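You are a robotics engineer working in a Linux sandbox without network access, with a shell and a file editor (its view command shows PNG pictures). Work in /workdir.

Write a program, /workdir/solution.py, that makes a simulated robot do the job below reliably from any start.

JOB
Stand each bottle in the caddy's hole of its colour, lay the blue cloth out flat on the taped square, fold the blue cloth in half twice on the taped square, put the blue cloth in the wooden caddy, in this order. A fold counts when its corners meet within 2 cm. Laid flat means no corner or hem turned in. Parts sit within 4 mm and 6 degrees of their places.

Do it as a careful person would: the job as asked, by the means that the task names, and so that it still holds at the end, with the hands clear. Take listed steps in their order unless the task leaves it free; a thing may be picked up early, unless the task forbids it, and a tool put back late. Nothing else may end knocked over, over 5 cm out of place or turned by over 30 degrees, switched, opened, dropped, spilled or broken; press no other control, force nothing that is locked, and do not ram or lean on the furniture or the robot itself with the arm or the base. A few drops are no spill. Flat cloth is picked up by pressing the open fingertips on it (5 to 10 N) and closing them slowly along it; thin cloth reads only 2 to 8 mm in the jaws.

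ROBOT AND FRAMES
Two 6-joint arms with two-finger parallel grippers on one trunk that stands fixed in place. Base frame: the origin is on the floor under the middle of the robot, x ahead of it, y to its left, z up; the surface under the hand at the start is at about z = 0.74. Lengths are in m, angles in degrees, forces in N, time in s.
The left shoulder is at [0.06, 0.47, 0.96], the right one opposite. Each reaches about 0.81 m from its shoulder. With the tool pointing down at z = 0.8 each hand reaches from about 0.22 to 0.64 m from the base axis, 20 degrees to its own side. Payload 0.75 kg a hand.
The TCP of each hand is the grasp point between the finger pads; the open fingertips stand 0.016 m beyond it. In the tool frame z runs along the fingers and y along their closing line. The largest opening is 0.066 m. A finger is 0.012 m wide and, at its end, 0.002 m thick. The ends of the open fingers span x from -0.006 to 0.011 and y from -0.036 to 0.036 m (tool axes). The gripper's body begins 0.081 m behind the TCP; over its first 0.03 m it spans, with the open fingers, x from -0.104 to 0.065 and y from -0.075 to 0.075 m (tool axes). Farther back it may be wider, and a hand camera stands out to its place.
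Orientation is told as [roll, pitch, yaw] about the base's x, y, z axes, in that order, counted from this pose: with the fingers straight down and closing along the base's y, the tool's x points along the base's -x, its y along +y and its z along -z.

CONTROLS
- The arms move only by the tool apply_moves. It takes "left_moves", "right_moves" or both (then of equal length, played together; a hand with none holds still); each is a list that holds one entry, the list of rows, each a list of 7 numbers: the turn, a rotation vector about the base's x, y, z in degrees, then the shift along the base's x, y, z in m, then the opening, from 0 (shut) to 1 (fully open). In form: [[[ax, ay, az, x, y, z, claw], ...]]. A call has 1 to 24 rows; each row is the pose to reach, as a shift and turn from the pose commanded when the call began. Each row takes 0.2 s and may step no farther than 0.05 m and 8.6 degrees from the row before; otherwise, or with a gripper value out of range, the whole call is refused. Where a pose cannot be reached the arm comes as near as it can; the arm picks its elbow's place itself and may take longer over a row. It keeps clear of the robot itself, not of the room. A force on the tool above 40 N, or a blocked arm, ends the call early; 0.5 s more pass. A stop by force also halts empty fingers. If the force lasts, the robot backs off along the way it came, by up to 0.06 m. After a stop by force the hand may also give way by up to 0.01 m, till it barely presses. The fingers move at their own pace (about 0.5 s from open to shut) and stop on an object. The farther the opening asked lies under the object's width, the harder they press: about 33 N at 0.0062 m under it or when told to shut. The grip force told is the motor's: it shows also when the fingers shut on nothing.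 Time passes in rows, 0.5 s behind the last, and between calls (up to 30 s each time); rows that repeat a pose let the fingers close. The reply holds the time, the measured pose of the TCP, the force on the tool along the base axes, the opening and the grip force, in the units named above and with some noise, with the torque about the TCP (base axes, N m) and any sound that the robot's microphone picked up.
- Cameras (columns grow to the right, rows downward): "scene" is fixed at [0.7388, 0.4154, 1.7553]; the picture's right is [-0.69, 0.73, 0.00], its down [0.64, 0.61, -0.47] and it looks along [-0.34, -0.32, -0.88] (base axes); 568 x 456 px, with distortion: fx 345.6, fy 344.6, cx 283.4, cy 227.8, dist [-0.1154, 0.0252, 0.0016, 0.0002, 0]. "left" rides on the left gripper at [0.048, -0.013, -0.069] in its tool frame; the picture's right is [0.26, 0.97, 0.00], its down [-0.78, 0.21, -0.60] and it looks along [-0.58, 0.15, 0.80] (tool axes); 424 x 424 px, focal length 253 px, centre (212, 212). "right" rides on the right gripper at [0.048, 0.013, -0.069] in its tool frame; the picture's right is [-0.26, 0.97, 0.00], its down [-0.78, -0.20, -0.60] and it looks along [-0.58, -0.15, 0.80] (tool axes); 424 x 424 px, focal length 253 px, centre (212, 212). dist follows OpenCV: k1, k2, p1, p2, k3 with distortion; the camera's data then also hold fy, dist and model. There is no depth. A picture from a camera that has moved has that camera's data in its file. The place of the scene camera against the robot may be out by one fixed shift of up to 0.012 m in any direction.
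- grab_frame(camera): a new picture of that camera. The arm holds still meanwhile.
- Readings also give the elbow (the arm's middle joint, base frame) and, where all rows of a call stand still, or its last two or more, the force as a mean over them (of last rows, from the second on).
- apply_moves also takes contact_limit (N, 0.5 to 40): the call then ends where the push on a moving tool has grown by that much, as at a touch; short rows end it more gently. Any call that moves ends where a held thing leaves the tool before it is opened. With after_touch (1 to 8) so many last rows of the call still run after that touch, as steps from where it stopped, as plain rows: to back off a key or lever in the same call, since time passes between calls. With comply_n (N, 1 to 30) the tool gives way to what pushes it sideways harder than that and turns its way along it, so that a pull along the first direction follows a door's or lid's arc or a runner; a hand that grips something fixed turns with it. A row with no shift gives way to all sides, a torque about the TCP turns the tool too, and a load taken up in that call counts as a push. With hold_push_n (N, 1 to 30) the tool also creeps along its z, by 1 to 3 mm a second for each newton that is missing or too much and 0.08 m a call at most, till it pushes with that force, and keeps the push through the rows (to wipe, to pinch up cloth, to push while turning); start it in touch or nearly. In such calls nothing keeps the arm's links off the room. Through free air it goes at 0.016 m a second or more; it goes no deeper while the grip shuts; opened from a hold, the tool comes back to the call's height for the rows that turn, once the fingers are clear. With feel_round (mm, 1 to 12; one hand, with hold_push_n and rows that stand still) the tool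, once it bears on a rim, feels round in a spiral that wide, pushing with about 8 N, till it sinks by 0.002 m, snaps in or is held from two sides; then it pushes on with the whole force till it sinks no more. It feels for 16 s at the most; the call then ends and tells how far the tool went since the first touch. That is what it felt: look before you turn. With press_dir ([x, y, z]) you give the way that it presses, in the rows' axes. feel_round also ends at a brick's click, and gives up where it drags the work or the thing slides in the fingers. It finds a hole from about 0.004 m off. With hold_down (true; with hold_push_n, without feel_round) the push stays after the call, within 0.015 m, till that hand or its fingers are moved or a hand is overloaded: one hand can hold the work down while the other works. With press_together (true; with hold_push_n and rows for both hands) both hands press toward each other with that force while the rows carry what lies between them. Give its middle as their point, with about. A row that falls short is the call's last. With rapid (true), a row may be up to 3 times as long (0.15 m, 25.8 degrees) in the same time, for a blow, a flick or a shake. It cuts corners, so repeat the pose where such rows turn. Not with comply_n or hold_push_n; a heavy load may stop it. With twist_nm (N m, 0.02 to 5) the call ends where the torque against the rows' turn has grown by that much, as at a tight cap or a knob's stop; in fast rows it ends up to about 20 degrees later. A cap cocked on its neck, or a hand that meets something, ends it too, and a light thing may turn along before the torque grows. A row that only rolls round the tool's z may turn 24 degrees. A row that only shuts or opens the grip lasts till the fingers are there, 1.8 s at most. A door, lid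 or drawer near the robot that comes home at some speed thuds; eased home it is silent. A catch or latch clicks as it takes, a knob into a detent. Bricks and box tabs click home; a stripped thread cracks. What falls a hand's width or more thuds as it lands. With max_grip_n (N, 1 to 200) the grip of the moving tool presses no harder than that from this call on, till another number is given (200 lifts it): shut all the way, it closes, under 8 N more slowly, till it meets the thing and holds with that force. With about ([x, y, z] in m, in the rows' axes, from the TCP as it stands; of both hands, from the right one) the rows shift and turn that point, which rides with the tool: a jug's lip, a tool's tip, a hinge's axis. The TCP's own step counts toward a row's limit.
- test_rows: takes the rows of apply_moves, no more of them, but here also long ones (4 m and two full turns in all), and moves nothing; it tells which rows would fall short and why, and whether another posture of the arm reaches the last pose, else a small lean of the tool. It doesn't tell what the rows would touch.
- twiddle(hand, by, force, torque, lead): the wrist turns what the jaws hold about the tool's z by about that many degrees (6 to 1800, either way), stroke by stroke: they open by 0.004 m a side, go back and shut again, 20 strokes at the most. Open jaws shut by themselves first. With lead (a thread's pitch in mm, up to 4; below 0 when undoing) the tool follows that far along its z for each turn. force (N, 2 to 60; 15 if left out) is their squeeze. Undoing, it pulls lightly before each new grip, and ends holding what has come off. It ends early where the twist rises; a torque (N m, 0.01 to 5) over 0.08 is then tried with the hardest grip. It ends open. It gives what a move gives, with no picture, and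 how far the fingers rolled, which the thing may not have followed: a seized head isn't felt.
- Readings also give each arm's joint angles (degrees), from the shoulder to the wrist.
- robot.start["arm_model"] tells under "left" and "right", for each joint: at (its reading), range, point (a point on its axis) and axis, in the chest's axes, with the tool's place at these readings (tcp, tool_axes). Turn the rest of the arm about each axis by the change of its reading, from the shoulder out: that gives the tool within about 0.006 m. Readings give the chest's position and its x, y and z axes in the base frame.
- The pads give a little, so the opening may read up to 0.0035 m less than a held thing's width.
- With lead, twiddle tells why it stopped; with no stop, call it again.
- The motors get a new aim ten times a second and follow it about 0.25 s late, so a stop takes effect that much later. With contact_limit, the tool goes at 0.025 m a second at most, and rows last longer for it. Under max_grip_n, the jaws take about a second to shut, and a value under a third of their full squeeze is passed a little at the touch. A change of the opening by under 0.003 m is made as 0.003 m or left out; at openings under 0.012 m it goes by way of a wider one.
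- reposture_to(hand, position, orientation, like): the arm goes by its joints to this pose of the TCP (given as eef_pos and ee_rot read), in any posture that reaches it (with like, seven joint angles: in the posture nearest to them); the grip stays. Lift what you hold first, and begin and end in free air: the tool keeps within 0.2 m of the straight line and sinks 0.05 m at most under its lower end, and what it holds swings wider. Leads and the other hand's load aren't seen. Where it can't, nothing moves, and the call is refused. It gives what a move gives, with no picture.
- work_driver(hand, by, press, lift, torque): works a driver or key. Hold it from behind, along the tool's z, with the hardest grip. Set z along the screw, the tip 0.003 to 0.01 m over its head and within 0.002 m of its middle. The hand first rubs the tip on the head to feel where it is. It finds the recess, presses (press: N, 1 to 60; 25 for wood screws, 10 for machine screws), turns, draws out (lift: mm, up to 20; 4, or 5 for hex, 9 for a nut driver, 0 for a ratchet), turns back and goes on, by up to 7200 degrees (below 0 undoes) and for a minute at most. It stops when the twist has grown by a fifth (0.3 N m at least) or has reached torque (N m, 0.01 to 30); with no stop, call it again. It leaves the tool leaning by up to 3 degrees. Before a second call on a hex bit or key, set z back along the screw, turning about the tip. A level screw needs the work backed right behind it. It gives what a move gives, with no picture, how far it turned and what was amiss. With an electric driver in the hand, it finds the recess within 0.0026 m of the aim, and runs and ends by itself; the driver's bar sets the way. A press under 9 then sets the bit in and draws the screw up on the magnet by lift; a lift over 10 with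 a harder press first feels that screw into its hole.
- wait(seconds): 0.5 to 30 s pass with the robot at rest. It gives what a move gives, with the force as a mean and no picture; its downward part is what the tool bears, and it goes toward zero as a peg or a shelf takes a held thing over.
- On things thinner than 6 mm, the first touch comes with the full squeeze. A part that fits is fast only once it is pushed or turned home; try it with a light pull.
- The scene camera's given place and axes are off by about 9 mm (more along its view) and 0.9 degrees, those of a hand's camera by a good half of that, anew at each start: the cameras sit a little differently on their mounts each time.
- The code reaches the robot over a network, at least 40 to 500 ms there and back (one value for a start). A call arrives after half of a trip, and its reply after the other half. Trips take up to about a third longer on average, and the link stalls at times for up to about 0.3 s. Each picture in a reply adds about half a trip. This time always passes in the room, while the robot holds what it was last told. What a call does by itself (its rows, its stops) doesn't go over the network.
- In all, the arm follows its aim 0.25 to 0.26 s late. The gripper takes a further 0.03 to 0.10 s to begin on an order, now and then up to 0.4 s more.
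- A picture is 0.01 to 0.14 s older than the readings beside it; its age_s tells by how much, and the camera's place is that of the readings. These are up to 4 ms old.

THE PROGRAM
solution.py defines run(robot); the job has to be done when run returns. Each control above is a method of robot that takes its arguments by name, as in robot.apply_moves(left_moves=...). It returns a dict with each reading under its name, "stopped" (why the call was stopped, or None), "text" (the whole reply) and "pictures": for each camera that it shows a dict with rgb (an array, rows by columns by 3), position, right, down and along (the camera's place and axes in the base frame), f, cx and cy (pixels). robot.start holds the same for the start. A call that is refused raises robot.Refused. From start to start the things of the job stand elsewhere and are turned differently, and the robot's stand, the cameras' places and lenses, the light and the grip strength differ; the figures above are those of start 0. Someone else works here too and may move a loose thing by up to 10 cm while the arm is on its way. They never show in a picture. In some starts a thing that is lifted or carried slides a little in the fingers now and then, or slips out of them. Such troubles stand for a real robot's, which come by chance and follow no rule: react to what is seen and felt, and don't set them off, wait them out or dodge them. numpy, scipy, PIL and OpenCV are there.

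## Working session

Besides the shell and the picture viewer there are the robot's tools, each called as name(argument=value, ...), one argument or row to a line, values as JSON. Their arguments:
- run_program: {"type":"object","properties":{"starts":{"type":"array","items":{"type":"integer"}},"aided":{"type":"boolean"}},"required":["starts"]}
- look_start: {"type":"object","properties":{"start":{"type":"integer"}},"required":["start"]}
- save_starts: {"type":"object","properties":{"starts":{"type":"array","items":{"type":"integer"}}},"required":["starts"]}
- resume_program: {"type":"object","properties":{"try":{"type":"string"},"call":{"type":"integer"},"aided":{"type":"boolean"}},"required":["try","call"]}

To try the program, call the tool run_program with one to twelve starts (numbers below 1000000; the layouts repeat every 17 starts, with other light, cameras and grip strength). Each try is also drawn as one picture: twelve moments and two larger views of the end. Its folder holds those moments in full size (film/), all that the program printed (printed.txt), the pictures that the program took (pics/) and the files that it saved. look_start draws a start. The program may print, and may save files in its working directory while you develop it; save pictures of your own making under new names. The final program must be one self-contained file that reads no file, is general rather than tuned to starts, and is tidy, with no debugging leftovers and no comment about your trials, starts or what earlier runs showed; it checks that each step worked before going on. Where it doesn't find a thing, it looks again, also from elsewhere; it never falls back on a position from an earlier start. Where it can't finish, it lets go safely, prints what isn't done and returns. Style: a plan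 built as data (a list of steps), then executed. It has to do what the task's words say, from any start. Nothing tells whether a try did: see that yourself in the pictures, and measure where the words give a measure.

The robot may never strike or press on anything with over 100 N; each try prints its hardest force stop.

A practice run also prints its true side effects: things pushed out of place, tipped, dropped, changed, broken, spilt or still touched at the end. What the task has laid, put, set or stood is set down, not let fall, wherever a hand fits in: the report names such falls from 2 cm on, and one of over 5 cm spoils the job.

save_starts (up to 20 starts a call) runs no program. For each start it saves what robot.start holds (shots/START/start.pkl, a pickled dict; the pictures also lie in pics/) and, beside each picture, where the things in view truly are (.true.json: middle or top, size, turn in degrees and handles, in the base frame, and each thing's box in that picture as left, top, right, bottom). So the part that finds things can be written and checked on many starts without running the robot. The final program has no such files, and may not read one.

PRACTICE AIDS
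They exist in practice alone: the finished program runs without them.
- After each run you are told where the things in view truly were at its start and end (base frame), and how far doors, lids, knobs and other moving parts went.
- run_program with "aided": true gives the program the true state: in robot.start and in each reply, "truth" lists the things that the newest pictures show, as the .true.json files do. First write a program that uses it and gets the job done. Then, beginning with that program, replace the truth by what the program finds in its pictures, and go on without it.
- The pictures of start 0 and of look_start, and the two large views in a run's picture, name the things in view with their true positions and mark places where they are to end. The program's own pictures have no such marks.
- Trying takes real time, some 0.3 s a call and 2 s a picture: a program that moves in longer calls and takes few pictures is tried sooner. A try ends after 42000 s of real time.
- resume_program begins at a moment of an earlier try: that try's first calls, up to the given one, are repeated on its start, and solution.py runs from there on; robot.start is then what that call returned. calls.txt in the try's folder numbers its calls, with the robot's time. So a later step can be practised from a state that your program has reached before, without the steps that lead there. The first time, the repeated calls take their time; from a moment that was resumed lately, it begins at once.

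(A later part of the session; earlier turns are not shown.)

```bash
cd /workdir/dev; cat m2_see_bottles.py m4_bottles.py
```

```text
# ---------------------------------------------------------------- seeing the bottles and the caddy

COLOURS = ("white", "violet", "teal", "black")
BOTTLE_RADIUS, SHOULDER = 0.017, 0.066
CAP_TOP, BOTTLE_HEIGHT = 0.089, 0.108
# Body, cap and nozzle: height and radius at both ends; how many points mark the lower end, a side, the upper end.
BOTTLE_PARTS = (((0.0015, BOTTLE_RADIUS), (SHOULDER, BOTTLE_RADIUS), 9, 5, 8),
                ((0.0772, 0.0106), (CAP_TOP, 0.0106), 7, 2, 7),
                ((0.091, 0.0041), (BOTTLE_HEIGHT, 0.0019), 0, 3, 2))
RIM, CADDY_FLOOR = 0.032, 0.005
RING_RADIUS, HOLE_PITCH = 0.0235, 0.0557
CADDY_OFFSET, CADDY_HALF = 0.0825, 0.118
TRAY_OFFSET, TRAY_HALF = 0.1105, np.array([0.0845, 0.113])
COMPASS = np.array([along(angle) for angle in range(0, 360, 15)])


def grid(centre, reach, step):
    run = np.arange(-reach, reach + step / 2, step)
    return np.asarray(centre, float)[:2] + np.stack(np.meshgrid(run, run, indexing="ij"), -1).reshape(-1, 2)


def peaks(places, scores, least, apart):
    """The best scoring places, no two of them nearer than apart."""
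    found, scores = [], scores.copy()
    while scores.max() > least and len(found) < 12:
        found.append(places[scores.argmax()])
        scores[np.linalg.norm(places - found[-1], axis=1) < apart] = -9
    return found


def climb(score, place, steps):
    """The place near by that scores best, and its score."""
    for step in steps:
        places = grid(place, 3 * step, step)
        scores = score(places)
        place = places[scores.argmax()]
    return place, scores.max()


def colour_misfits(shade):
    """How unlike each of COLOURS a shade is, given as its logarithm against white."""
    red, green, blue = shade
    tint = np.array([(red + blue) / 2 - green, blue - red])
    light = np.mean(shade)
    return np.array([np.hypot(*tint) + max(0.0, -0.45 - light),
                     2 * max(0.0, 0.25 - tint[0]) + max(0.0, 0.05 - tint[1]),
                     2 * max(0.0, tint[0] + 0.15) + max(0.0, 0.3 - tint[1]),
                     np.hypot(*tint) + max(0.0, light + 1.0)])


def drum_outline(view, places, radius, low, high):
    """Points on the outline of upright drums as the camera sees them, and their outward directions."""
    away = unit(places - view.p[:2])[:, None]
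    ways = COMPASS[:, :1] * away + COMPASS[:, 1:] * away[..., ::-1] * [-1, 1]
    top = ((places[:, None] - view.p[:2]) * ways).sum(-1) + radius > 0
    shares = np.linspace(0.1, 0.9, 4)
    ways = np.concatenate([ways, np.repeat(ways[:, [6, 18]], len(shares), 1)], 1)
    heights = np.concatenate([top, np.broadcast_to(np.tile(shares, 2), (len(places), 2 * len(shares)))], 1)
    points = at(places[:, None] + radius * ways)
    points[..., 2] += low + (high - low) * heights
    return points, np.concatenate([ways, 0 * ways[..., :1]], -1)


def edge_strength(view, points, ways, gap, full):
    """Summed over the seen points: the contrast across an outline, 1 where it reaches full; and their number."""
    image = np.dstack([view.log, view.clear])
    inner, outer = view.sample(image, points - gap * ways), view.sample(image, points + gap * ways)
    seen = np.minimum(inner[..., 3], outer[..., 3]) > 0.99
    return (np.tanh(np.abs(inner - outer)[..., :3].max(-1) / full) * seen).sum(-1), seen.sum(-1)


def bottle_score(views, places, floor=0.0, gap=0.002, full=0.25):
    """From 0 to 1: how well the views show a bottle standing at each of the places."""
    edges, counted, bright, caps = 0, 0, 0, 0
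    for view in views:
        points, ways = drum_outline(view, places, BOTTLE_RADIUS, floor if floor < 0.001 else RIM, floor + SHOULDER)
        strength, seen = edge_strength(view, points, ways, gap, full)
        edges, counted = edges + strength, counted + seen
        cap = view.sample(np.dstack([view.log.min(2), view.clear]), at(places[:, None] + 0.007 * COMPASS[::3], floor + CAP_TOP))
        seen = cap[..., 1] > 0.99
        bright = bright + (np.clip((cap[..., 0] - view.grey.min()) / 0.25, -1, 1) * seen).sum(-1)
        caps = caps + seen.sum(-1)
    return (edges / (counted + 6) + bright / (caps + 1)) / 2


def silhouette(view, feet, axes):
    """Points on the outlines of bottles in any pose as the camera sees them, and their outward directions."""
    rise = ((view.p - feet) * axes).sum(-1, keepdims=True)
    toward = view.p - feet - rise * axes
    far = np.linalg.norm(toward, axis=-1, keepdims=True) + 1e-9
    angles, profile = [], []
    for low, high, below, sides, above in BOTTLE_PARTS:
        slope = (high[1] - low[1]) / (high[0] - low[0])
        edge = np.arccos(np.clip((low[1] + slope * (rise - low[0])) / far, -1, 1))
        angles += [edge * np.linspace(-0.9, 0.9, below), edge * np.repeat([-1, 1], sides),
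                   np.pi + (np.pi - edge) * np.linspace(-0.9, 0.9, above)]
        shares = np.r_[np.zeros(below), np.tile(np.linspace(0.15, 0.85, sides), 2), np.ones(above)]
        profile.append(low + shares[:, None] * np.subtract(high, low))
    angles, profile = np.hstack(angles)[..., None], np.vstack(profile)
    ways = np.cos(angles) * (toward / far)[:, None] + np.sin(angles) * np.cross(axes, toward / far)[:, None]
    return feet[:, None] + profile[:, :1] * axes[:, None] + profile[:, 1:] * ways, ways


def outline_score(views, feet, axes, gap=1.5, full=0.25):
    """From 0 to 1: how well the views show the outlines of bottles in those poses. gap is in pixels."""
    total, counted = 0, 0
    for view in views:
        points, ways = silhouette(view, feet, axes)
        pixels = view.project(points)
        across = gap * unit(view.project(points + 0.0005 * ways) - pixels)
        contrast = np.abs(read_pixels(view.log, pixels + across) - read_pixels(view.log, pixels - across)).max(-1)
        seen = read_pixels(view.clear, pixels - 3 * across) > 0.99
        total, counted = total + (np.tanh(contrast / full) * seen).sum(-1), counted + seen.sum(-1)
    return total / (counted + 8)


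def fit_bottle(views, foot, axis, shifts, tilts, tries=1500):
    """The pose (foot, axis) near the given one that fits the views best, and its score.

    shifts and tilts: the directions in which it is in doubt, each as long as that doubt.
    """
    chance = np.random.default_rng(0)
    modes = np.array([[*shift, 0, 0, 0] for shift in shifts] + [[0, 0, 0, *tilt] for tilt in tilts])
    mean, spread = np.zeros(len(modes)), np.eye(len(modes))
    for gap, full in ((5, 0.3), (4, 0.3), (3, 0.3), (2, 0.4), (1.5, 0.5), (1, 0.5), (1, 0.5), (1, 0.5)):
        draws = chance.multivariate_normal(mean, spread, tries)
        axes = unit(axis + draws @ modes[:, 3:])
        feet = foot + draws @ modes[:, :3] + (axis - axes) * BOTTLE_HEIGHT * 0.42
        best = np.argsort(-outline_score(views, feet, axes, gap, full))[:tries // 25]
        mean, spread = draws[best].mean(0), 1.3 * np.cov(draws[best].T) + 0.02 * spread
    foot, axis = feet[best[:1]], axes[best[:1]]
    return foot[0], axis[0], float(outline_score(views, foot, axis)[0])


def shows_cap(view, place, floor):
    """Whether the view shows a white cap there, shaded round its nozzle as no bare surface is."""
    image = np.dstack([view.log, view.clear])
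    top = view.sample(image, at(place + np.linspace(0.001, 0.0085, 5)[:, None, None] * COMPASS, floor + CAP_TOP))
    top = top[top[..., 3] > 0.99, :3]
    if len(top) < 60:
        return False
    red, green, blue = np.median(top, 0) - view.grey
    shading = np.ptp(np.percentile(top.mean(1), [3, 97]))
    return np.median(top[:, 2]) > np.log(235) or (blue > 0.05 and (red + green) / 2 - blue < 0.1 and shading > 0.07)


def bottle_shade(views, place, floor=0.0):
    """The colour of a bottle's body against that of its white cap."""
    shades = []
    for view in views:
        image = np.dstack([view.log, view.clear])
        cap = view.sample(image, at(place + 0.007 * COMPASS, floor + CAP_TOP))
        facing = COMPASS[COMPASS @ unit(view.p[:2] - place) > 0.3]
        body = view.sample(image, at(place + 0.015 * facing, floor + SHOULDER + 0.001))
        cap, body = cap[cap[:, 3] > 0.99], body[body[:, 3] > 0.99]
        if len(cap) > 8 and len(body) > 4 and shows_cap(view, place, floor):
            shades.append(np.median(body, 0)[:3] - np.median(cap, 0)[:3])
    return np.median(shades, 0) if shades else None


def find_bottles(views, centre, reach, colours, caddy):
    """Colour: place, for the bottles of those colours that stand on the table near the centre."""
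    places = grid(centre, reach, 0.004)
    places = places[(places[:, 0] > -SQUARE_HALF[0] - 0.05) & ~caddy.covers(places, 0.008)]
    rough = np.concatenate([bottle_score(views, part, 0.0, 0.004) for part in np.array_split(places, 1 + len(places) // 2000)])
    rated = []
    for place in peaks(places, rough, 0.5, 0.025):
        place, _ = climb(lambda near: bottle_score(views, near, 0.0, 0.0012, 0.6), place, (0.0015, 0.0004))
        score, shade = bottle_score(views, place[None])[0], bottle_shade(views, place)
        if shade is not None:
            misfits = colour_misfits(shade)
            rated.append((score - misfits.min() / 2, COLOURS[misfits.argmin()], place))
    say("  rated", [(round(float(s), 2), c, np.round(p, 3).tolist()) for s, c, p in sorted(rated, key=lambda e: -e[0])[:6]])  #dev
    found = {}
    for score, colour, place in sorted(rated, key=lambda entry: -entry[0]):
        if score > 0.62 and colour not in found and all(dist(place, other) > 0.03 for other in found.values()):
            found[colour] = place
    return {colour: place for colour, place in found.items() if colour in colours}


def stands_in_hole(views, caddy, colour):
    """Whether the views show the bottle of that colour down in its hole."""
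    place, score = climb(lambda near: bottle_score(views, near, CADDY_FLOOR), caddy.hole(colour), (0.0012,))
    shade = bottle_shade(views, place, CADDY_FLOOR)
    if score > 0.45: say("  in hole", colour, round(float(score), 2), shade is not None and colour_misfits(shade).round(2))  #dev
    return score > 0.65 and shade is not None and COLOURS[colour_misfits(shade).argmin()] == colour


def ring_score(views, places, gap=0.002, full=0.2):
    """From 0 to 1: how well the views show a ring with bare wood around it at each of the places."""
    total, counted = 0, 0
    for view in views:
        image = np.dstack([view.log[..., 0] - view.log[..., 2], view.clear])
        inner, outer = (view.sample(image, at(places[..., None, :] + (RING_RADIUS + s) * COMPASS, RIM)) for s in (-gap, gap))
        seen = np.minimum(inner[..., 1], outer[..., 1]) > 0.99
        total = total + (np.tanh((outer[..., 0] - inner[..., 0]) / full) * seen).sum(-1)
        counted = counted + seen.sum(-1)
    return total / (counted + 4)


class Caddy:
    """The caddy by the middle of its row of holes, the heading from there to its tray, and the holes' colours."""

    def __init__(self, middle, yaw, colours=None):
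        self.middle, self.yaw, self.colours = middle, yaw, colours
        self.row = (np.arange(4)[:, None] - 1.5) * HOLE_PITCH * along(yaw + 90)
        self.holes = middle + self.row
        self.tray = middle + TRAY_OFFSET * along(yaw)

    def hole(self, colour):
        return self.holes[self.colours.index(colour)]

    def local(self, places):
        """Places told from the middle of the row of holes, along and across the caddy."""
        return (places - self.middle) @ np.array([along(self.yaw), along(self.yaw + 90)]).T

    def covers(self, places, margin=0.0):
        return (np.abs(self.local(places) - [CADDY_OFFSET, 0]) < CADDY_HALF + margin).all(-1)

    def woodenness(self, views):
        """How much more of the caddy's ground plan looks like wood than of the table around it."""
        places = grid(self.middle + CADDY_OFFSET * along(self.yaw), CADDY_HALF + 0.04, 0.01)
        inside, wood, seen = self.covers(places), 0, 0
        for view in views:
            shades = view.sample(np.dstack([view.log - view.grey, view.clear]), at(places, RIM))
            seen = seen + (shades[:, 3] > 0.99)
            wood = wood + (shades[:, 3] > 0.99) * (shades[:, 0] - shades[:, 2] > 0.25)
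        return wood[inside].sum() / (seen[inside].sum() + 1) - wood[~inside].sum() / (seen[~inside].sum() + 1)

    def score(self, views, middles=None, gap=0.002, full=0.2):
        middles = self.middle[None] if middles is None else middles
        return np.sort(ring_score(views, middles[:, None] + self.row, gap, full), 1)[:, 1:].mean(1)

    def refined(self, views, steps=(0.0012, 0.0003), turns=(-0.6, -0.3, 0, 0.3, 0.6)):
        fits = []
        for yaw in self.yaw + np.array(turns):
            turned = Caddy(self.middle, yaw)
            fits.append((*climb(lambda near: turned.score(views, near, 0.001, 0.6), self.middle, steps), yaw))
        middle, _, yaw = max(fits, key=lambda fit: fit[1])
        return Caddy(middle, yaw, self.colours)

    def read_colours(self, views):
        shades = np.zeros((4, 3))
        for k, hole in enumerate(self.holes):
            ring = np.concatenate([view.sample(np.dstack([view.log - view.grey - 0.3, view.clear]),
                                               at(hole + (RING_RADIUS - 0.0025) * COMPASS, RIM)) for view in views])
            if (ring[:, 3] > 0.99).any():
                shades[k] = np.median(ring[ring[:, 3] > 0.99, :3], 0)
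        misfits = np.array([colour_misfits(shade) for shade in shades])
        self.colours = [COLOURS[k] for k in linear_sum_assignment(misfits)[1]]


def find_caddy(views, centre, reach):
    """The caddy, if the views show its rings near the centre."""
    places = grid(centre, reach, 0.003)
    rough = np.concatenate([ring_score(views, part, 0.003) for part in np.array_split(places, 1 + len(places) // 4000)])
    rings = [climb(lambda near: ring_score(views, near), ring, (0.001,))[0] for ring in peaks(places, rough, 0.35, 0.03)]
    guesses = []
    for first, second in permutations(rings, 2):
        steps = round(dist(first, second) / HOLE_PITCH)
        if 1 <= steps <= 3 and abs(dist(first, second) - steps * HOLE_PITCH) < 0.005:
            guesses += [Caddy(first + (1.5 - k) * HOLE_PITCH * unit(second - first), heading(second - first) - 90)
                        for k in range(4 - steps)]

    caddy = max(guesses, key=lambda guess: guess.score(views)[0] + 2 * guess.woodenness(views), default=None)
    if caddy is None or caddy.score(views)[0] < 0.35 or caddy.woodenness(views) < 0.5:
        return None
    caddy = caddy.refined(views, turns=np.arange(-1.5, 1.6, 0.5)).refined(views, (0.0003,))
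    caddy.read_colours(views)
    return caddy
# ---------------------------------------------------------------- handling the bottles

GRIP_HEIGHT, OVER_BOTTLES, CARRY = 0.046, 0.14, RIM + 0.016
BOTTLE_GRIP, WIDE_OF_BOTTLE = 12.0, 0.054
BOTTLE_BALLS = np.array([(0.018, 0.018), (0.038, 0.018), (0.058, 0.018), (0.08, 0.012), (0.103, 0.007)])
# Where the right hand goes to look over its side of the table: place, height and heading.
LOOKOUTS = (((-0.14, -0.32), 0.31, 25), ((-0.12, -0.52), 0.28, 60), ((-0.1, -0.2), 0.28, -30),
            ((0.0, -0.42), 0.3, 0), ((-0.1, -0.62), 0.3, 0), ((-0.05, -0.05), 0.3, 60))


def resting(hand):
    return to([-0.12, SIDE[hand] * 0.42, TABLE + 0.32], tool(-SIDE[hand] * 45), 1.0)


class Bottles:
    """The bottles and the caddy as last seen, and the right hand's work on them."""

    def __init__(self, rig):
        self.rig, self.arm = rig, rig.arms["right"]
        self.caddy, self.loose, self.stood = None, {}, set()

    def places(self, but=None):
        places = {**self.loose, **{colour: self.caddy.hole(colour) for colour in self.stood}}
        return np.array([place for colour, place in places.items() if colour != but]).reshape(-1, 2)

    def clearance(self, points, but=None):
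        """How far points in space stay from the bottles."""
        return min((float((cdist(points, at(place) + BOTTLE_BALLS[:, :1] * UP) - BOTTLE_BALLS[:, 1]).min())
                    for place in self.places(but)), default=1.0)

    def survey(self, lookouts=2):
        """Looks from more and more places till the caddy and every bottle are found."""
        views = []
        for place, height, yaw in LOOKOUTS:
            self.rig.move(leg(right=to(at(place, height), tool(yaw), 1.0)), leg(right=to()))
            views.append(self.rig.look("right"))
            if len(views) >= lookouts and self.understand(views):
                return
        raise Trouble("the caddy or a bottle is not to be seen")

    def understand(self, views):
        caddy = find_caddy(views, (-0.02, -0.36), 0.25)
        if caddy is None:
            say("no caddy")  #dev
            return False
        self.caddy = caddy
        self.stood = {colour for colour in COLOURS if stands_in_hole(views, caddy, colour)}
        self.loose = find_bottles(views, (-0.04, -0.38), 0.32, set(COLOURS) - self.stood, caddy)
        report_bottles(self)  #dev
        return len(self.stood) + len(self.loose) == len(COLOURS)

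    def best_yaw(self, place, floor, colour, liked):
        """The heading with which hand and camera keep best clear of the other bottles."""
        def merit(yaw):
            p, R = at(place, floor + GRIP_HEIGHT), tool(yaw)
            sight = np.linspace(p + R @ (self.arm.mount[0] - TIP), at(place - 0.025 * along(yaw), RIM), 6)
            room = self.clearance(np.vstack([hand_shape(p, R, WIDE_OF_BOTTLE), sight]), colour)
            return min(room, 0.016) - 2e-5 * abs(yaw - liked)

        return max(self.arm.facing(place) + np.arange(-150, 151, 10), key=merit)

    def close_in(self, colour):
        """Goes over a bottle and looks till it is right below the hand; gives whether it is."""
        for _ in range(3):
            place = self.loose[colour]
            yaw = self.best_yaw(place, 0.0, colour, self.arm.facing(place) + 40)
            self.rig.move(leg(right=to(at(place, OVER_BOTTLES), tool(yaw), 1.0)), leg(right=to()))
            seen = find_bottles([self.rig.look("right")], place, 0.12, set(self.loose), self.caddy)
            say("close", colour, round(yaw), {c: np.round((seen[c] - self.loose[c]) * 1000, 1).tolist() for c in seen}, "true", truth_of(colour, seen.get(colour)))  #dev
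            if colour not in seen:
                return False
            self.loose[colour] = seen[colour]
            if dist(seen[colour], place) < 0.012:
                return True
        return False

    def holds(self):
        return abs(self.arm.opening - 2 * BOTTLE_RADIUS) < 0.007

    def grasp(self, colour):
        """Takes hold of a bottle; gives its foot and its axis in the hand's frame, or None."""
        place = self.loose[colour]
        self.rig.move(leg(0.02, right=to(at(place, OVER_BOTTLES - 0.015), claw=WIDE_OF_BOTTLE / JAW)),
                      leg(0.025, right=to(at(place, GRIP_HEIGHT))))
        self.rig.settle(["right"], 0.0015)
        self.rig.move(leg(right=to(claw=0.0)), leg(rows=4, right=to()), max_grip_n=BOTTLE_GRIP)
        show(self.rig, "grasp", "right")  #dev
        if not self.holds():
            self.let_go()
            return None
        p, R = self.arm.pose()
        return (at(place) - p) @ R * [1, 0, 1], unit(UP @ R * [1, 0, 1])

    def let_go(self):
        self.rig.move(leg(rows=2, right=to(claw=WIDE_OF_BOTTLE / JAW)), leg(rows=2, right=to()),
                      leg(0.03, right=to(at(self.arm.aim[0], OVER_BOTTLES))))

    @staticmethod
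    def carrying(hold, place, height, yaw):
        """The hand's goal that has the held bottle upright with its foot that high over a place."""
        foot, axis = hold
        R = tool(yaw) @ exp_rot(np.cross(axis, -UP))
        return to(at(place, height) - R @ foot, R)

    def way(self, start, end, colour):
        """Places to pass on a low way that keeps clear of the other bottles, or None."""
        others = self.places(colour)

        def cost(via):
            track = np.vstack([np.linspace(start, via, 20), np.linspace(via, end, 20)])
            room = cdist(track, others).min() if len(others) else 1.0
            return dist(start, via) + dist(via, end) + 30 * max(0.0, 0.054 - room), room

        vias = [via for via in grid((start + end) / 2, 0.2, 0.02) if via[0] > -SQUARE_HALF[0] - 0.015]
        via = min(vias, key=cost)
        return [via, end] if cost(via)[1] > 2 * BOTTLE_RADIUS + 0.008 else None

    def carry(self, hold, colour, start, end, yaw):
        """Carries the held bottle as low as the way allows, to hang just over the caddy's top."""
        first_yaw = self.arm.yaw_of(*self.arm.aim)
        way = self.way(start, end, colour)
        height, way = (CARRY, way) if way else (BOTTLE_HEIGHT + 0.02, [end])
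        shares = np.cumsum(np.linalg.norm(np.diff([start, *way], axis=0), axis=1) + 1e-6)
        yaws = first_yaw + (yaw - first_yaw) * shares / shares[-1]
        self.rig.move(leg(0.02, right=self.carrying(hold, start, height, first_yaw)), leg(right=to()),
                      *(leg(0.025, right=self.carrying(hold, place, height, y)) for place, y in zip(way, yaws)),
                      leg(right=to()), leg(0.02, right=self.carrying(hold, end, RIM + 0.007, yaw)))

    def foot_height(self, hold):
        p, R = self.arm.pose()
        return (p + R @ hold[0])[2] - TABLE

    def insert(self, hold, hole, yaw):
        """Lowers the held bottle into the hole under it; gives whether it went in."""
        rig = self.rig
        for attempt in range(3):
            rig.settle(["right"], 0.002)
            view = rig.look("right")
            found, score = climb(lambda near: ring_score([view], near, 0.001, 0.4), hole, (0.002, 0.0006, 0.0002))
            say("ring", np.round((found - hole) * 1000, 1), round(float(score), 2), "op", self.arm.opening)  #dev
            if score < 0.3 or not self.holds():
                return False
            hole = found
            rig.move(leg(right=self.carrying(hold, hole, RIM + 0.004, yaw)))
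            rig.settle(["right"], 0.0006, 0.003)
            show(rig, "over hole", "right"); rig.look("right", "overhole")  #dev
            rig.move(leg(right=self.carrying(hold, hole, RIM + 0.002, yaw)),
                     leg(0.005, right=self.carrying(hold, hole, RIM - 0.012, yaw)), free=False)
            show(rig, "entered", "right")  #dev
            if self.foot_height(hold) > RIM - 0.006:
                rig.look("right", "stuck")  #dev
                rig.feel("right", hold_push_n=3.0, feel_round=5.0)
                show(rig, "felt", "right")  #dev
            if self.foot_height(hold) < RIM - 0.006:
                p = self.arm.pose()[0]
                rig.move(leg(0.008, right=to(p - UP * (self.foot_height(hold) - CADDY_FLOOR + 0.001))), free=False)
                show(rig, "down", "right")  #dev
                return True
            rig.move(leg(0.01, right=self.carrying(hold, hole, RIM + 0.007, yaw)))
        return False

    def move_to_hole(self, colour):
        hold = self.close_in(colour) and self.grasp(colour)
        if not hold:
            return
        start, hole = self.loose[colour], self.caddy.hole(colour)
        first_yaw, yaw = self.arm.yaw_of(*self.arm.aim), self.best_yaw(hole, CADDY_FLOOR, colour, 90)
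        self.carry(hold, colour, start, hole, yaw)
        if not self.insert(hold, hole, yaw) and self.holds():
            self.carry(hold, colour, hole, start, first_yaw)
            self.rig.move(leg(0.012, right=self.carrying(hold, start, -0.001, first_yaw)), free=False)
        self.let_go()

    def stand_all(self):
        self.survey()
        for _ in range(3 * len(COLOURS)):
            if not self.loose:
                return
            self.move_to_hole(max(self.loose, key=lambda colour: self.caddy.hole(colour)[1]))
            self.survey(1)
        raise Trouble("a bottle does not go into its hole")
```

```bash
cd /workdir/dev; sed -n 343,380p m1_core.py; cat m3_see_cloth.py m6_plan.py e7.py build.py
```

```text
class Arm:
    """One arm: its kinematics and what it was last told."""

    def __init__(self, name, start, calibration):
        self.name, self.side, self.calibration = name, SIDE[name], calibration
        self.share = slice(0, 15) if name == "left" else slice(15, 30)
        model = start["arm_model"][name]
        origin, axes = np.array(start["chest position"]), np.array(start["chest axes"])
        self.zero = np.array(model["at"])[JOINTS]
        self.limits = np.array(model["range"], float)[JOINTS].T
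        self.limits[0, 2] = LEAST_BEND
        self.pivots = origin + np.array(model["point"])[JOINTS] @ axes
        self.axes = unit(np.array(model["axis"])[JOINTS] @ axes)
        self.home = (origin + np.array(model["tcp"]) @ axes,
                     Rotation.from_matrix((np.array(model["tool_axes"]) @ axes).T).as_matrix())
        self.wrist = -TIP - UP * ((self.home[0] - self.pivots[4]) @ self.home[1][:, 2])
        self.mount_known, self.calibrations = False, 0
        self.q = self.zero.copy()
        self.read(start)
        view = View(start["pictures"][name])
        p, R = self.forward(self.q)[:2]
        self.mount = ((view.p - p) @ R, R.T @ view.R)
        self.claw = min(1.0, self.opening / JAW)
        self.resume()

    @property
    def errors(self):
        return self.calibration.errors[self.share]

    @property
    def shoulder(self):
        origin, axes = self.calibration.stand()
        return origin + axes @ self.pivots[1]

    def forward(self, q):
        """The TCP's place, axes and Jacobian as the motors tell them."""
        turns = exp_rot(self.axes * np.radians(q - self.zero)[:, None])
# ---------------------------------------------------------------- seeing the cloth

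STRIDE = 0.002


def blueness(view):
    """Per pixel: about 1 on the blue cloth, 0 or less on the table and the other things."""
    red, green, blue = np.moveaxis(view.log - view.grey, -1, 0)
    return np.minimum(blue - red, 2.6 * (blue - green))


def side_of(points):
    """The line through a stretch of outline, its direction from first to last, and how much it wavers."""
    line = fit_line(points)
    way = np.array([line[1], -line[0]])
    return line, way * np.sign(way @ (points[-1] - points[0]) + 1e-12), float(np.std(points @ line[:2]))


class Vertex:
    """A pointed place of an outline, with the ways along its two sides."""

    def __init__(self, points, index):
        self.index = index
        sides = [side_of(points[(index + sign * np.arange(3, 18)) % len(points)]) for sign in (-1, 1)]
        self.ways = np.array([side[1] for side in sides])
        self.angle = (heading(self.ways[0]) - heading(self.ways[1])) % 360
        self.outward = -along(heading(self.ways[1]) + self.angle / 2)
        self.apex = crossing(sides[0][0], sides[1][0])
        self.blunt = float(np.linalg.norm(points - self.apex, axis=1).min())
        self.waver = sides[0][2] + sides[1][2]
        self.place = self.apex if self.blunt < 0.005 else points[index]

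    @property
    def unlike_corner(self):
        """Below about 2 for a corner of the cloth that lies free."""
        return abs(self.angle - 88) / 15 + max(0.0, self.blunt - 0.0015) / 0.0015 + self.waver / 0.0012


class Outline:
    """The cloth's outline on the table, anticlockwise, as far as all the views agree on it."""

    def __init__(self, views, centre=(0.0, 0.0), reach=0.32):
        cell = reach / 250
        run = np.arange(-250, 251) * cell
        places = at(np.asarray(centre)[:2] + np.stack(np.meshgrid(run, run), -1), 0.002)
        blue = np.full(places.shape[:2], np.inf)
        for view in views:
            shade, clear = np.moveaxis(view.sample(np.dstack([blueness(view), view.clear]), places), -1, 0)
            blue = np.where(clear > 0.99, np.minimum(blue, shade), blue)
        unseen = np.isinf(blue)
        unseen[[0, -1]] = unseen[:, [0, -1]] = True
        mask = cv2.morphologyEx((~unseen & (blue > 0.27)).astype(np.uint8), cv2.MORPH_CLOSE, np.ones((3, 3), np.uint8))
        contours = cv2.findContours(mask, cv2.RETR_EXTERNAL, cv2.CHAIN_APPROX_NONE)[0]
        contour = max(contours, key=cv2.contourArea, default=None)
        self.area = 0.0 if contour is None else cv2.contourArea(contour) * cell ** 2
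        self.found, self.vertices = self.area > 0.0008, []
        if not self.found:
            return
        moments = cv2.moments(contour)
        self.centre = places[0, 0, :2] + cell * np.array([moments["m10"], moments["m01"]]) / moments["m00"]
        ring = gaussian_filter1d(contour[::-1, 0].astype(float), 0.0012 / cell, axis=0, mode="wrap")
        lengths = np.r_[0, np.cumsum(np.linalg.norm(np.diff(ring, axis=0), axis=1))] * cell
        ring = np.stack([np.interp(np.arange(0, lengths[-1], STRIDE), lengths, column) for column in ring.T], -1)
        self.points = places[0, 0, :2] + cell * ring
        self.true_edge = read_pixels(cv2.dilate(unseen.astype(np.float32), np.ones((5, 5), np.uint8)), ring) < 0.01
        back, on = np.roll(self.points, 10, 0) - self.points, np.roll(self.points, -10, 0) - self.points
        angles = np.degrees(np.arctan2(back[:, 1], back[:, 0]) - np.arctan2(on[:, 1], on[:, 0])) % 360
        pointed = (angles < 145) & (angles == minimum_filter1d(angles, 19, mode="wrap"))
        pointed &= minimum_filter1d(self.true_edge, 21, mode="wrap")
        self.vertices = [Vertex(self.points, index) for index in np.flatnonzero(pointed)]

    def depth(self, place):
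        """How far a place lies inside the outline; below zero outside it."""
        return cv2.pointPolygonTest(self.points.astype(np.float32) * 1000, tuple(1000 * float(x) for x in place[:2]), True) / 1000

    def hems(self):
        """(doubt, corner, corner) for the pairs of vertices that may be the two ends of one hem, anticlockwise."""
        found = []
        for first, second in permutations(self.vertices, 2):
            chord = second.place - first.place
            aims = [abs(wrap(heading(first.ways[1]) - heading(chord))), abs(wrap(heading(second.ways[0]) - heading(-chord)))]
            short = max(0.0, 0.255 - np.linalg.norm(chord)) + 2 * max(0.0, np.linalg.norm(chord) - 0.275)
            flaws = sorted(min(vertex.unlike_corner, 5.0) for vertex in (first, second))
            doubt = sum(aims) / 15 + short / 0.012 + flaws[0] + flaws[1] / 2
            if doubt < 7.5:
                found.append((doubt, first, second))
        return found

    def four_corners(self):
        """The near right, far right, far left and near left vertex."""
        if len(self.vertices) < 4:
            raise Trouble("the cloth shows no four corners")
        return [max(self.vertices, key=lambda vertex: vertex.place @ along(angle)) for angle in (225, 315, 45, 135)]

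    def box(self):
        """The sides of the smallest rectangle around the outline, its heading, and how far its corners lie off the cloth."""
        rectangle = cv2.minAreaRect(self.points.astype(np.float32) * 1000)
        gaps = [-self.depth(corner) for corner in cv2.boxPoints(rectangle) / 1000]
        return np.sort(rectangle[1]) / 1000, wrap(rectangle[2], 90), np.array(gaps)

    def lies_flat(self):
        sides, _, gaps = self.box()
        return sides[0] > 0.25 and sides[1] < 1.06 * sides[0] and self.area > 0.93 * sides.prod() and gaps.max() < 0.014

    def is_on_square(self):
        return (np.abs(self.points).max(0) < SQUARE_HALF + 0.005).all() and abs(self.box()[1]) < 12
# ---------------------------------------------------------------- the plan

def get_bearings(rig):
    """Finds the taped square and calibrates both arms on it."""
    for hand in HANDS:
        rig.look(hand)
    if not any(rig.find_square(camera) for camera in ("scene", *HANDS)):
        rig.move(leg(**{hand: to([0.3, SIDE[hand] * 0.25, TABLE + 0.35], tool(-SIDE[hand] * 70), 1.0) for hand in HANDS}))
        if not any(rig.find_square(camera) for camera in ("scene", *HANDS)):
            raise Trouble("the taped square is not to be seen")
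    for place, height, yaw, lean in (((-0.08, 0.21), 0.35, -90, 10), ((0.0, 0.2), 0.24, -90, 0), ((-0.12, 0.16), 0.25, -20, 0)):
        rig.move(leg(**{h: to(at(np.array(place) * [1, SIDE[h]], height), tool(SIDE[h] * yaw, lean), 1.0) for h in HANDS}),
                 leg(left=to(), right=to()))
        for hand in HANDS:
            rig.look(hand)
    say("calibrated", [(a.calibrations, a.mount_known) for a in rig.arms.values()], rig.calibration.stand()[0])  #dev
    if min(arm.calibrations for arm in rig.arms.values()) < 1:
        raise Trouble("the tape does not show in the hands' cameras")
@harness
def run(robot):
    V = START % 17
    TUNE.update(bite=[0.03, 0.022, 0.04][V % 3], wipe=[0.0, 0.03][V // 3 % 2], fold_wipe=[0.0, 0.03][V % 2], shoulder=V % 4 != 3, rounds=7)
    say(TUNE)
    rig = Rig(robot); get_bearings(rig)
    bottles = Bottles(rig); cloth = Cloth(rig, bottles)
    rig.move(leg(left=resting("left")))
    try: bottles.stand_all()
    except Exception: say(traceback.format_exc())
    SPY.save()
    cloth.lay_flat(); SPY.save()
    say("FOLD 1"); cloth.fold_once()
    say("FOLD 2"); cloth.fold_twice()
    say("STOW"); cloth.stow()
    rig.move(leg(right=to(at((0.0, -0.35), 0.25), tool(0), 1.0))); rig.look("right", "end"); say("END", cloth_mm())
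import sys,glob,os,shutil
os.chdir('/workdir/dev')
parts=sorted(glob.glob('m[0-9]_*.py'))
if sys.argv[1:] and sys.argv[1]!='final': parts+=['devlog.py']+sys.argv[1:]
src='\n\n'.join(open(p).read().rstrip('\n')+'\n' for p in parts)
if sys.argv[1:]==['final']: src=''.join(l for l in src.splitlines(True) if not l.rstrip().endswith('#dev'))
compile(src,'solution.py','exec')
open('../solution.py','w').write(src); print(parts,len(src.split('\n')),'lines')
```

```bash
cd /workdir/dev; cat m5_cloth.py
```

```text
# ---------------------------------------------------------------- handling the cloth

CLOTH = 0.265
TUNE = dict(bite=0.03, tip_bite=0.035, inset=0.016, press=7.0, roll=2.0, rows=6, drop=0.005, wipe=0.0, fold_wipe=0.0, fold_drop=0.008,
            shoulder=True, stretch_from=0.24, fold2_shift=0.0)
HOVER, HANG = 0.09, 0.37
AHEAD = np.array([1.0, 0.0])


def overlooking(hand):
    return to([-0.08, SIDE[hand] * 0.21, TABLE + 0.35], tool(-SIDE[hand] * 90, 10), 1.0)


class Pinch:
    """A way to take the cloth's edge: one fingertip on the table beside it, the other bite inside it."""

    def __init__(self, arm, edge, outward, bite, sense, lean):
        self.arm, self.hand, self.edge, self.outward, self.bite = arm, arm.name, edge, outward, bite
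        self.sense, self.lean, self.opening = sense, lean, min(JAW, bite + 0.02)
        self.yaw = heading(outward) - 90 * sense
        self.R = exp_rot(np.cross(UP, [*outward, 0]) * np.radians(TUNE["roll"])) @ tool(self.yaw, lean)
        self.vertex = None

    @property
    def place(self):
        return self.edge + self.outward * (self.opening / 2 - self.bite)

    @cached_property
    def shape(self):
        return hand_shape(at(self.place), self.R, self.opening)

    @property
    def awkwardness(self):
        return abs(self.lean) / 20 + max(0.0, abs(wrap(self.yaw - self.arm.facing(self.place))) - 100) / 40

    def facing(self, way, lean=0.0):
        """The hand's axes with the held edge turned to lead the given way."""
        return tool(heading(way) - 90 * self.sense, lean)


class Cloth:
    """Both hands' work on the cloth."""

    def __init__(self, rig, bottles):
        self.rig, self.bottles, self.arms = rig, bottles, rig.arms
        self.chance = np.random.default_rng(0)

    # Looking.

    def survey(self):
        self.rig.move(leg(**{hand: overlooking(hand) for hand in HANDS}), leg(rows=2, left=to(), right=to()))
        outline = Outline([self.rig.look(hand) for hand in HANDS])
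        report_cloth(outline)  #dev
        return outline

    def aim_anew(self, pinch):
        """Corrects a pinch by a look from close above; gives whether the cloth's edge is still there."""
        near = Outline([self.rig.look(pinch.hand)], pinch.place, 0.16)
        if not near.found:
            return False
        if pinch.vertex is not None:
            same = [v for v in near.vertices if dist(v.place, pinch.vertex.place) < 0.018 and v.outward @ pinch.vertex.outward > 0.8]
            if same:
                shift = min((v.place - pinch.vertex.place for v in same), key=np.linalg.norm)
                pinch.edge = pinch.edge + shift
                say("   vertex shift", pinch.hand, np.round(shift * 1000, 1))  #dev
                return True
        steps = np.arange(0.025, -0.025, -0.001)
        inside = [step for step in steps if near.depth(pinch.edge + step * pinch.outward) > 0]
        say("   edge shift", pinch.hand, inside[:1])  #dev
        if not inside or inside[0] == steps[0]:
            return False
        pinch.edge = pinch.edge + inside[0] * pinch.outward
        return True

    # Pinching.

    def pinches(self, hand, edge, outward, bite, senses=(1, -1), vertex=None):
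        """The pinches at an edge that the arm can make clear of the caddy and its bottles."""
        found = []
        for sense, lean in product(senses, (0, 8, 16, 24, 32, -8, -16)):
            pinch = Pinch(self.arms[hand], edge, outward, bite, sense, lean)
            pinch.vertex = vertex
            if all(pinch.arm.reaches(at(pinch.place, height), pinch.R) for height in (0, 0.04)) and self.is_clear(pinch.shape):
                found.append(pinch)
        return found

    def is_clear(self, shape):
        low = shape[shape[:, 2] < TABLE + RIM + 0.008]
        return self.bottles.clearance(shape) > 0.012 and not self.bottles.caddy.covers(low[:, :2], 0.008).any()

    def holds(self, hand):
        return self.arms[hand].opening > 0.0004

    def take(self, *pinches, look=True):
        """Presses the open fingertips down, shuts them slowly and lifts a little; gives whether all hold."""
        rig, hands = self.rig, [pinch.hand for pinch in pinches]

        def at_height(height):
            return {pinch.hand: to(at(pinch.place, height), pinch.R, pinch.opening / JAW) for pinch in pinches}

        rig.move(leg(**{pinch.hand: to(at(pinch.place, HOVER), pinch.R, 1.0) for pinch in pinches}), leg(**{h: to() for h in hands}))
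        if look and not all([self.aim_anew(pinch) for pinch in pinches]):
            return False
        rig.move(leg(0.03, **at_height(0.02)), leg(0.01, **at_height(0.008)))
        rig.settle(hands, 0.003)
        rig.move(leg(**at_height(0.001)), free=False)
        push = rig.press(hands, TUNE["press"])
        for pinch in pinches:
            pinch.start = pinch.arm.pose()[0][:2]
            rig.look(pinch.hand, "down")  #dev
        rig.move(leg(rows=TUNE["rows"], **{h: to(claw=0.0, press=push[h] + 1) for h in hands}),
                 leg(rows=2, **{h: to(press=push[h]) for h in hands}), free=False, max_grip_n=200)
        for pinch in pinches:
            pinch.grip = pinch.arm.pose()[0][:2]
            say("   shut", pinch.hand, "lean", pinch.lean, "off", np.round((pinch.start - pinch.place) * 1000, 1), "slid out", round((pinch.grip - pinch.start) @ pinch.outward * 1000, 1), "F", pinch.arm.force)  #dev
        rig.move(leg(0.012, rows=2, **{pinch.hand: to(at(pinch.grip, 0.025)) for pinch in pinches}))
        for pinch in pinches:  #dev
            rig.look(pinch.hand, "up"); report_hold(pinch)  #dev
        return all(self.holds(hand) for hand in hands)

    def release(self, hands, way, wipe=0.0, opening=0.046):
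        """Opens the hands with their trailing fingers at rest, strokes on by wipe, and lifts them off."""
        ends = {h: self.arms[h].aim[0] + np.r_[way, 0] * opening / 2 for h in hands}
        self.rig.move(leg(rows=3, **{h: to(ends[h], claw=opening / JAW) for h in hands}),
                      leg(0.012, rows=2, **{h: to(ends[h] + np.r_[way, 0] * wipe) for h in hands}),
                      leg(0.025, **{h: to(ends[h] + np.r_[way, 0] * wipe + HOVER * UP) for h in hands}), free=False)

    def put_down(self, *hands):
        """Sets down whatever the hands hold, where they are."""
        self.rig.move(leg(0.03, **{h: to(at(self.arms[h].aim[0], 0.015)) for h in hands}), free=False)
        self.release(hands, np.zeros(2))

    # Bringing it to the square.

    def fetch(self):
        """Takes the heap by its middle and lays it on the square."""
        rig, arm = self.rig, self.arms["left"]
        heap = Outline([rig.look("scene")], (0.05, 0.1), 0.5)
        if not heap.found:
            raise Trouble("the blue cloth is not to be seen")
        for height in (0.22, 0.14):
            yaw = arm.facing(heap.centre)
            rig.move(leg(left=to(at(heap.centre, height), tool(yaw), 1.0), right=resting("right")), leg(left=to()))
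            heap = Outline([rig.look("left")], heap.centre, 0.2)
            if not heap.found:
                return
        R = arm.eased(at(heap.centre, 0.03), tool(yaw))
        rig.move(leg(0.03, left=to(at(heap.centre, 0.03), R)), leg(0.012, left=to(at(heap.centre, 0.004))),
                 leg(rows=4, left=to(claw=0.0, press=2.0)), leg(rows=2, left=to(press=2.0)), free=False, max_grip_n=200)
        rig.move(leg(0.03, left=to(at(heap.centre, 0.28))), leg(left=to(at((-0.1, -0.05), 0.25), tool(-45))),
                 leg(0.035, left=to(at((0.03, 0.05), 0.05))), leg(0.03, left=to(at((0.07, 0.08), 0.025))))
        self.release(["left"], np.zeros(2))

    # Opening it up.

    def trail(self, pinch):
        """Lets the cloth hang from one hand and draws it out across the square; the other hand then looks."""
        hand, other, side = pinch.hand, OTHER[pinch.hand], SIDE[pinch.hand]
        start, end = np.array([-0.19, -0.15 * side]), np.array([0.11, 0.17 * side])
        way = unit(end - start)
        R = tool(heading(way) - 90 * side)
        self.rig.move(leg(**{hand: to(at((pinch.grip + start) / 2, 0.25)), other: resting(other)}),
                      leg(**{hand: to(at(start, HANG), R)}), leg(rows=3, **{hand: to()}),
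                      leg(0.035, **{hand: to(at(end - 0.11 * way, 0.04))}),
                      leg(0.03, **{hand: to(at(end, 0.02)), other: overlooking(other)}), leg(**{hand: to()}))
        outline = Outline([self.rig.look(other, "trail")]) if self.holds(hand) else None
        report_hold(pinch)  #dev
        return outline

    def tip_pinches(self, hand, vertex):
        """The pinches at a pointed place, each with how little it is liked."""
        found = []
        for turn in (0, -25, 25):
            outward = along(heading(vertex.outward) + turn)
            for pinch in self.pinches(hand, vertex.place, outward, TUNE["tip_bite"], vertex=vertex):
                found.append((pinch.awkwardness + abs(turn) / 25 + 1.5 * (pinch.sense != SIDE[hand]), pinch))
        return found

    def first_hold(self, outline):
        options = [(min(vertex.unlike_corner, 6.0) + cost / 2 + self.chance.random(), pinch)
                   for vertex in sorted(outline.vertices, key=lambda v: v.unlike_corner)[:5]
                   for hand in HANDS for cost, pinch in self.tip_pinches(hand, vertex)]
        return min(options, key=lambda option: option[0], default=(0, None))[1]

    def second_hold(self, holder, outline):
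        """Where the free hand takes the trailing cloth, and how long the trail is."""
        p, R = holder.pose()
        length = np.linalg.norm(outline.points - p[:2], axis=1).max()
        options = []
        for vertex in outline.vertices:
            span = dist(vertex.place, p[:2])
            if length > 0.315 and TUNE["shoulder"]:
                dislike = 30 * max(0.0, span - 0.29) + 100 * max(0.0, 0.23 - span) + min(vertex.unlike_corner, 4.0) / 2
            else:
                dislike = 60 * (length - span) + min(vertex.unlike_corner, 4.0) / 2
            if dislike < 6:
                options += [(dislike + cost / 3, pinch) for cost, pinch in self.tip_pinches(OTHER[holder.name], vertex)
                            if cdist(pinch.shape, hand_shape(p, R)).min() > 0.035]
        return min(options, key=lambda option: option[0], default=(0, None))[1], length

    def open_up(self, outline):
        """Passes the cloth from hand to hand by its lowest tip till both hold it far apart, and lays it out."""
        held = self.first_hold(outline)
        if held is None:
            return self.fetch()
        say("OPEN UP", held.hand, np.round(held.edge, 3), round(held.vertex.unlike_corner, 1))  #dev
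        self.rig.move(leg(**{OTHER[held.hand]: resting(OTHER[held.hand])}))
        if not self.take(held):
            return self.put_down(held.hand)
        for _ in range(4):
            outline = self.trail(held)
            second, length = self.second_hold(held.arm, outline) if outline and outline.found else (None, 0)
            say("TRAIL", round(length, 3), second and (np.round(second.edge, 3), round(dist(second.edge, held.arm.pose()[0][:2]), 3), round(second.vertex.angle), round(second.vertex.unlike_corner, 1)))  #dev
            if second is None:
                return self.put_down(held.hand)
            if not self.take(second):
                return self.put_down(*HANDS)
            if length > TUNE["stretch_from"]:
                return self.lay({held.hand: held, second.hand: second}, by_hem=False)
            self.release([held.hand], np.zeros(2))
            held = second
        self.put_down(held.hand)

    def lay(self, pinches, by_hem):
        """Lets the cloth hang taut between both hands and draws it out on the square."""
        rig = self.rig
        grips = {h: self.arms[h].pose()[0][:2] for h in HANDS}
        width = dist(*grips.values())
        way = AHEAD * (np.sign(pinches["left"].outward[0]) if by_hem else 1)
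        axes = {h: pinches[h].facing(way, 16) if by_hem else tool(0) for h in HANDS}

        def pair(advance, height):
            return {h: to(at(advance * way + [0, SIDE[h] * width / 2], height), axes[h]) for h in HANDS}

        middle = np.mean(list(grips.values()), 0)
        rig.move(leg(0.035, **{h: to(at(grips[h] - 0.03 * (grips[h] - middle), 0.14)) for h in HANDS}),
                 leg(**pair(-0.12, 0.3)), leg(**pair(-0.21, 0.28)))
        for _ in range(8):
            before = width
            width += 0.02
            rig.move(leg(rows=2, **pair(-0.21, 0.28)), free=False)
            reached = dist(*(self.arms[h].pose()[0] for h in HANDS))
            say("   stretch", round(width, 3), round(reached, 3), [self.arms[h].force.tolist() for h in HANDS], [self.arms[h].opening for h in HANDS])  #dev
            if reached < before - 0.002 or width > 0.36:
                break
        width = reached - 0.002
        rig.look("scene", "hang"); rig.look("left", "hangl"); [report_hold(pinches[h]) for h in HANDS]  #dev
        end = CLOTH / 2 - TUNE["bite"] + (0.012 if way[0] < 0 else -0.012) if by_hem else 0.11
        rig.move(leg(rows=2, **pair(-0.21, 0.28)), leg(0.03, **pair(end - 0.07, 0.04)), leg(0.02, **pair(end - 0.01, 0.015)),
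                 leg(0.01, **pair(end, TUNE["drop"])), free=False)
        show(rig, "laid"); [rig.look(h, "laid") for h in HANDS]  #dev
        self.release(HANDS, way if by_hem else np.zeros(2), TUNE["wipe"] if by_hem else 0.0)

    def hem_pinches(self, right, left, outward):
        """The best two pinches for the hem between two corners, with how little they are liked; or None."""
        options = []
        for hand, corner, other in (("left", left, right), ("right", right, left)):
            inward = unit(other.place - corner.place)
            sense = 1 if wrap(heading(outward) - heading(inward)) > 0 else -1
            options.append(self.pinches(hand, corner.place + TUNE["inset"] * inward, outward, TUNE["bite"], [sense], corner))
        pairs = [(sum(abs(pinch.lean - 16) / 30 for pinch in pair), pair) for pair in product(*options)
                 if cdist(pair[0].shape, pair[1].shape).min() > 0.045]
        return min(pairs, key=lambda option: option[0], default=None)

    def spread(self, outline):
        """Takes the cloth by the ends of one hem and lays it out; gives whether there was such a hem to take."""
        options = []
        for doubt, first, second in outline.hems():
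            outward = along(heading(second.place - first.place) - 90)
            right, left = sorted((first, second), key=lambda vertex: vertex.place[1])
            best = self.hem_pinches(right, left, outward) if abs(outward[0]) > 0.2 else None
            say("  hem", round(doubt, 1), np.round(first.place, 3), np.round(second.place, 3), best and (round(best[0], 1), [p.lean for p in best[1]]))  #dev
            if best:
                options.append((doubt + best[0] + self.chance.random(), best[1]))
        if not options:
            return False
        pair = min(options, key=lambda option: option[0])[1]
        say("SPREAD", [np.round(p.edge, 3) for p in pair])  #dev
        if self.take(*pair):
            self.lay({pinch.hand: pinch for pinch in pair}, by_hem=True)
        else:
            self.put_down(*HANDS)
        return True

    def lay_flat(self):
        spreads = 0
        for _ in range(TUNE.get("rounds", 12)):
            outline = self.survey()
            if not outline.found or np.abs(outline.centre).max() > SQUARE_HALF.min():
                self.fetch()
            elif outline.lies_flat() and outline.is_on_square():
                return
            elif spreads < 3 and self.spread(outline):
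                spreads += 1
            else:
                spreads = 0
                self.open_up(outline)
        raise Trouble("the cloth does not come to lie flat")

    # Folding.

    def turn_over(self, pinches, targets):
        """Carries held edges in an arc to lie on the targets, and lets go."""
        way = -unit(sum(pinch.outward for pinch in pinches))
        ends = {}
        for pinch, target in zip(pinches, targets):
            dragged = pinch.opening / 2 + (pinch.grip - pinch.start) @ pinch.outward
            ends[pinch.hand] = target + pinch.outward * (dragged + pinch.bite)
        rise = np.mean([dist(pinch.grip, ends[pinch.hand]) for pinch in pinches]) / 2
        stations = ((0.2, 0.52 * rise), (0.5, 0.9 * rise), (0.8, 0.52 * rise), (0.97, 0.022))
        self.rig.move(*(leg(0.025, **{p.hand: to(at(p.grip + share * (ends[p.hand] - p.grip), height)) for p in pinches})
                        for share, height in stations))
        [self.rig.look(p.hand, "over") for p in pinches]; say("   corners", cloth_mm())  #dev
        self.rig.move(leg(0.01, **{p.hand: to(at(ends[p.hand], TUNE["fold_drop"])) for p in pinches}), free=False)
        show(self.rig, "set"); [self.rig.look(p.hand, "set") for p in pinches]; say("   corners", cloth_mm())  #dev
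        self.release([pinch.hand for pinch in pinches], way, TUNE["fold_wipe"])

    def fold_once(self):
        near_right, far_right, far_left, near_left = self.survey().four_corners()
        best = self.hem_pinches(far_right, far_left, along(heading(far_left.place - far_right.place) - 90))
        if best is None:
            raise Trouble("the far corners are out of reach")
        if not self.take(*best[1]):
            self.put_down(*HANDS)
            return
        inward = TUNE["inset"] * unit(near_right.place - near_left.place)
        self.turn_over(best[1], (near_left.place + inward, near_right.place - inward))

    def fold_twice(self):
        near_right, far_right, far_left, near_left = self.survey().four_corners()
        share = 0.5 - TUNE["fold2_shift"]
        edge, target = (near.place + share * (far.place - near.place) for near, far in ((near_left, far_left), (near_right, far_right)))
        pinch = min(self.pinches("left", edge, unit(edge - target), TUNE["bite"], [1]), key=lambda option: option.awkwardness)
        self.rig.move(leg(right=resting("right")))
        if not self.take(pinch):
            self.put_down("left")
            return
        self.turn_over([pinch], [target])

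    def stow(self):
        near_right, far_right, far_left, near_left = self.survey().four_corners()
        caddy, edge = self.bottles.caddy, (near_left.place + far_left.place) / 2
        outward = along(heading(far_left.place - near_left.place) + 90)
        pinch = min(self.pinches("right", edge, outward, TUNE["bite"], [1]), key=lambda option: option.awkwardness)
        self.rig.move(leg(left=resting("left")))
        if not self.take(pinch):
            self.put_down("right")
            return
        way = along(caddy.yaw + 90)
        R, end = pinch.facing(way, -5), caddy.tray + way * (CLOTH / 4 - pinch.bite + 0.005)
        self.rig.move(leg(0.03, right=to(at(pinch.grip + [0.05, -0.04], 0.13))),
                      leg(0.03, right=to(at((caddy.tray[0] + 0.03, -0.15), 0.19), R)),
                      leg(0.03, right=to(at(end - 0.15 * way, 0.19))), leg(rows=3, right=to()))
        self.rig.look("scene", "hang"); say("   corners", cloth_mm())  #dev
        self.rig.move(leg(0.02, right=to(at(end - 0.14 * way, CADDY_FLOOR + 0.125))),
                      leg(0.02, right=to(at(end - 0.02 * way, CADDY_FLOOR + 0.025))),
                      leg(0.01, right=to(at(end, CADDY_FLOOR + 0.008))), free=False)
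        self.release(["right"], way, opening=0.036)
```

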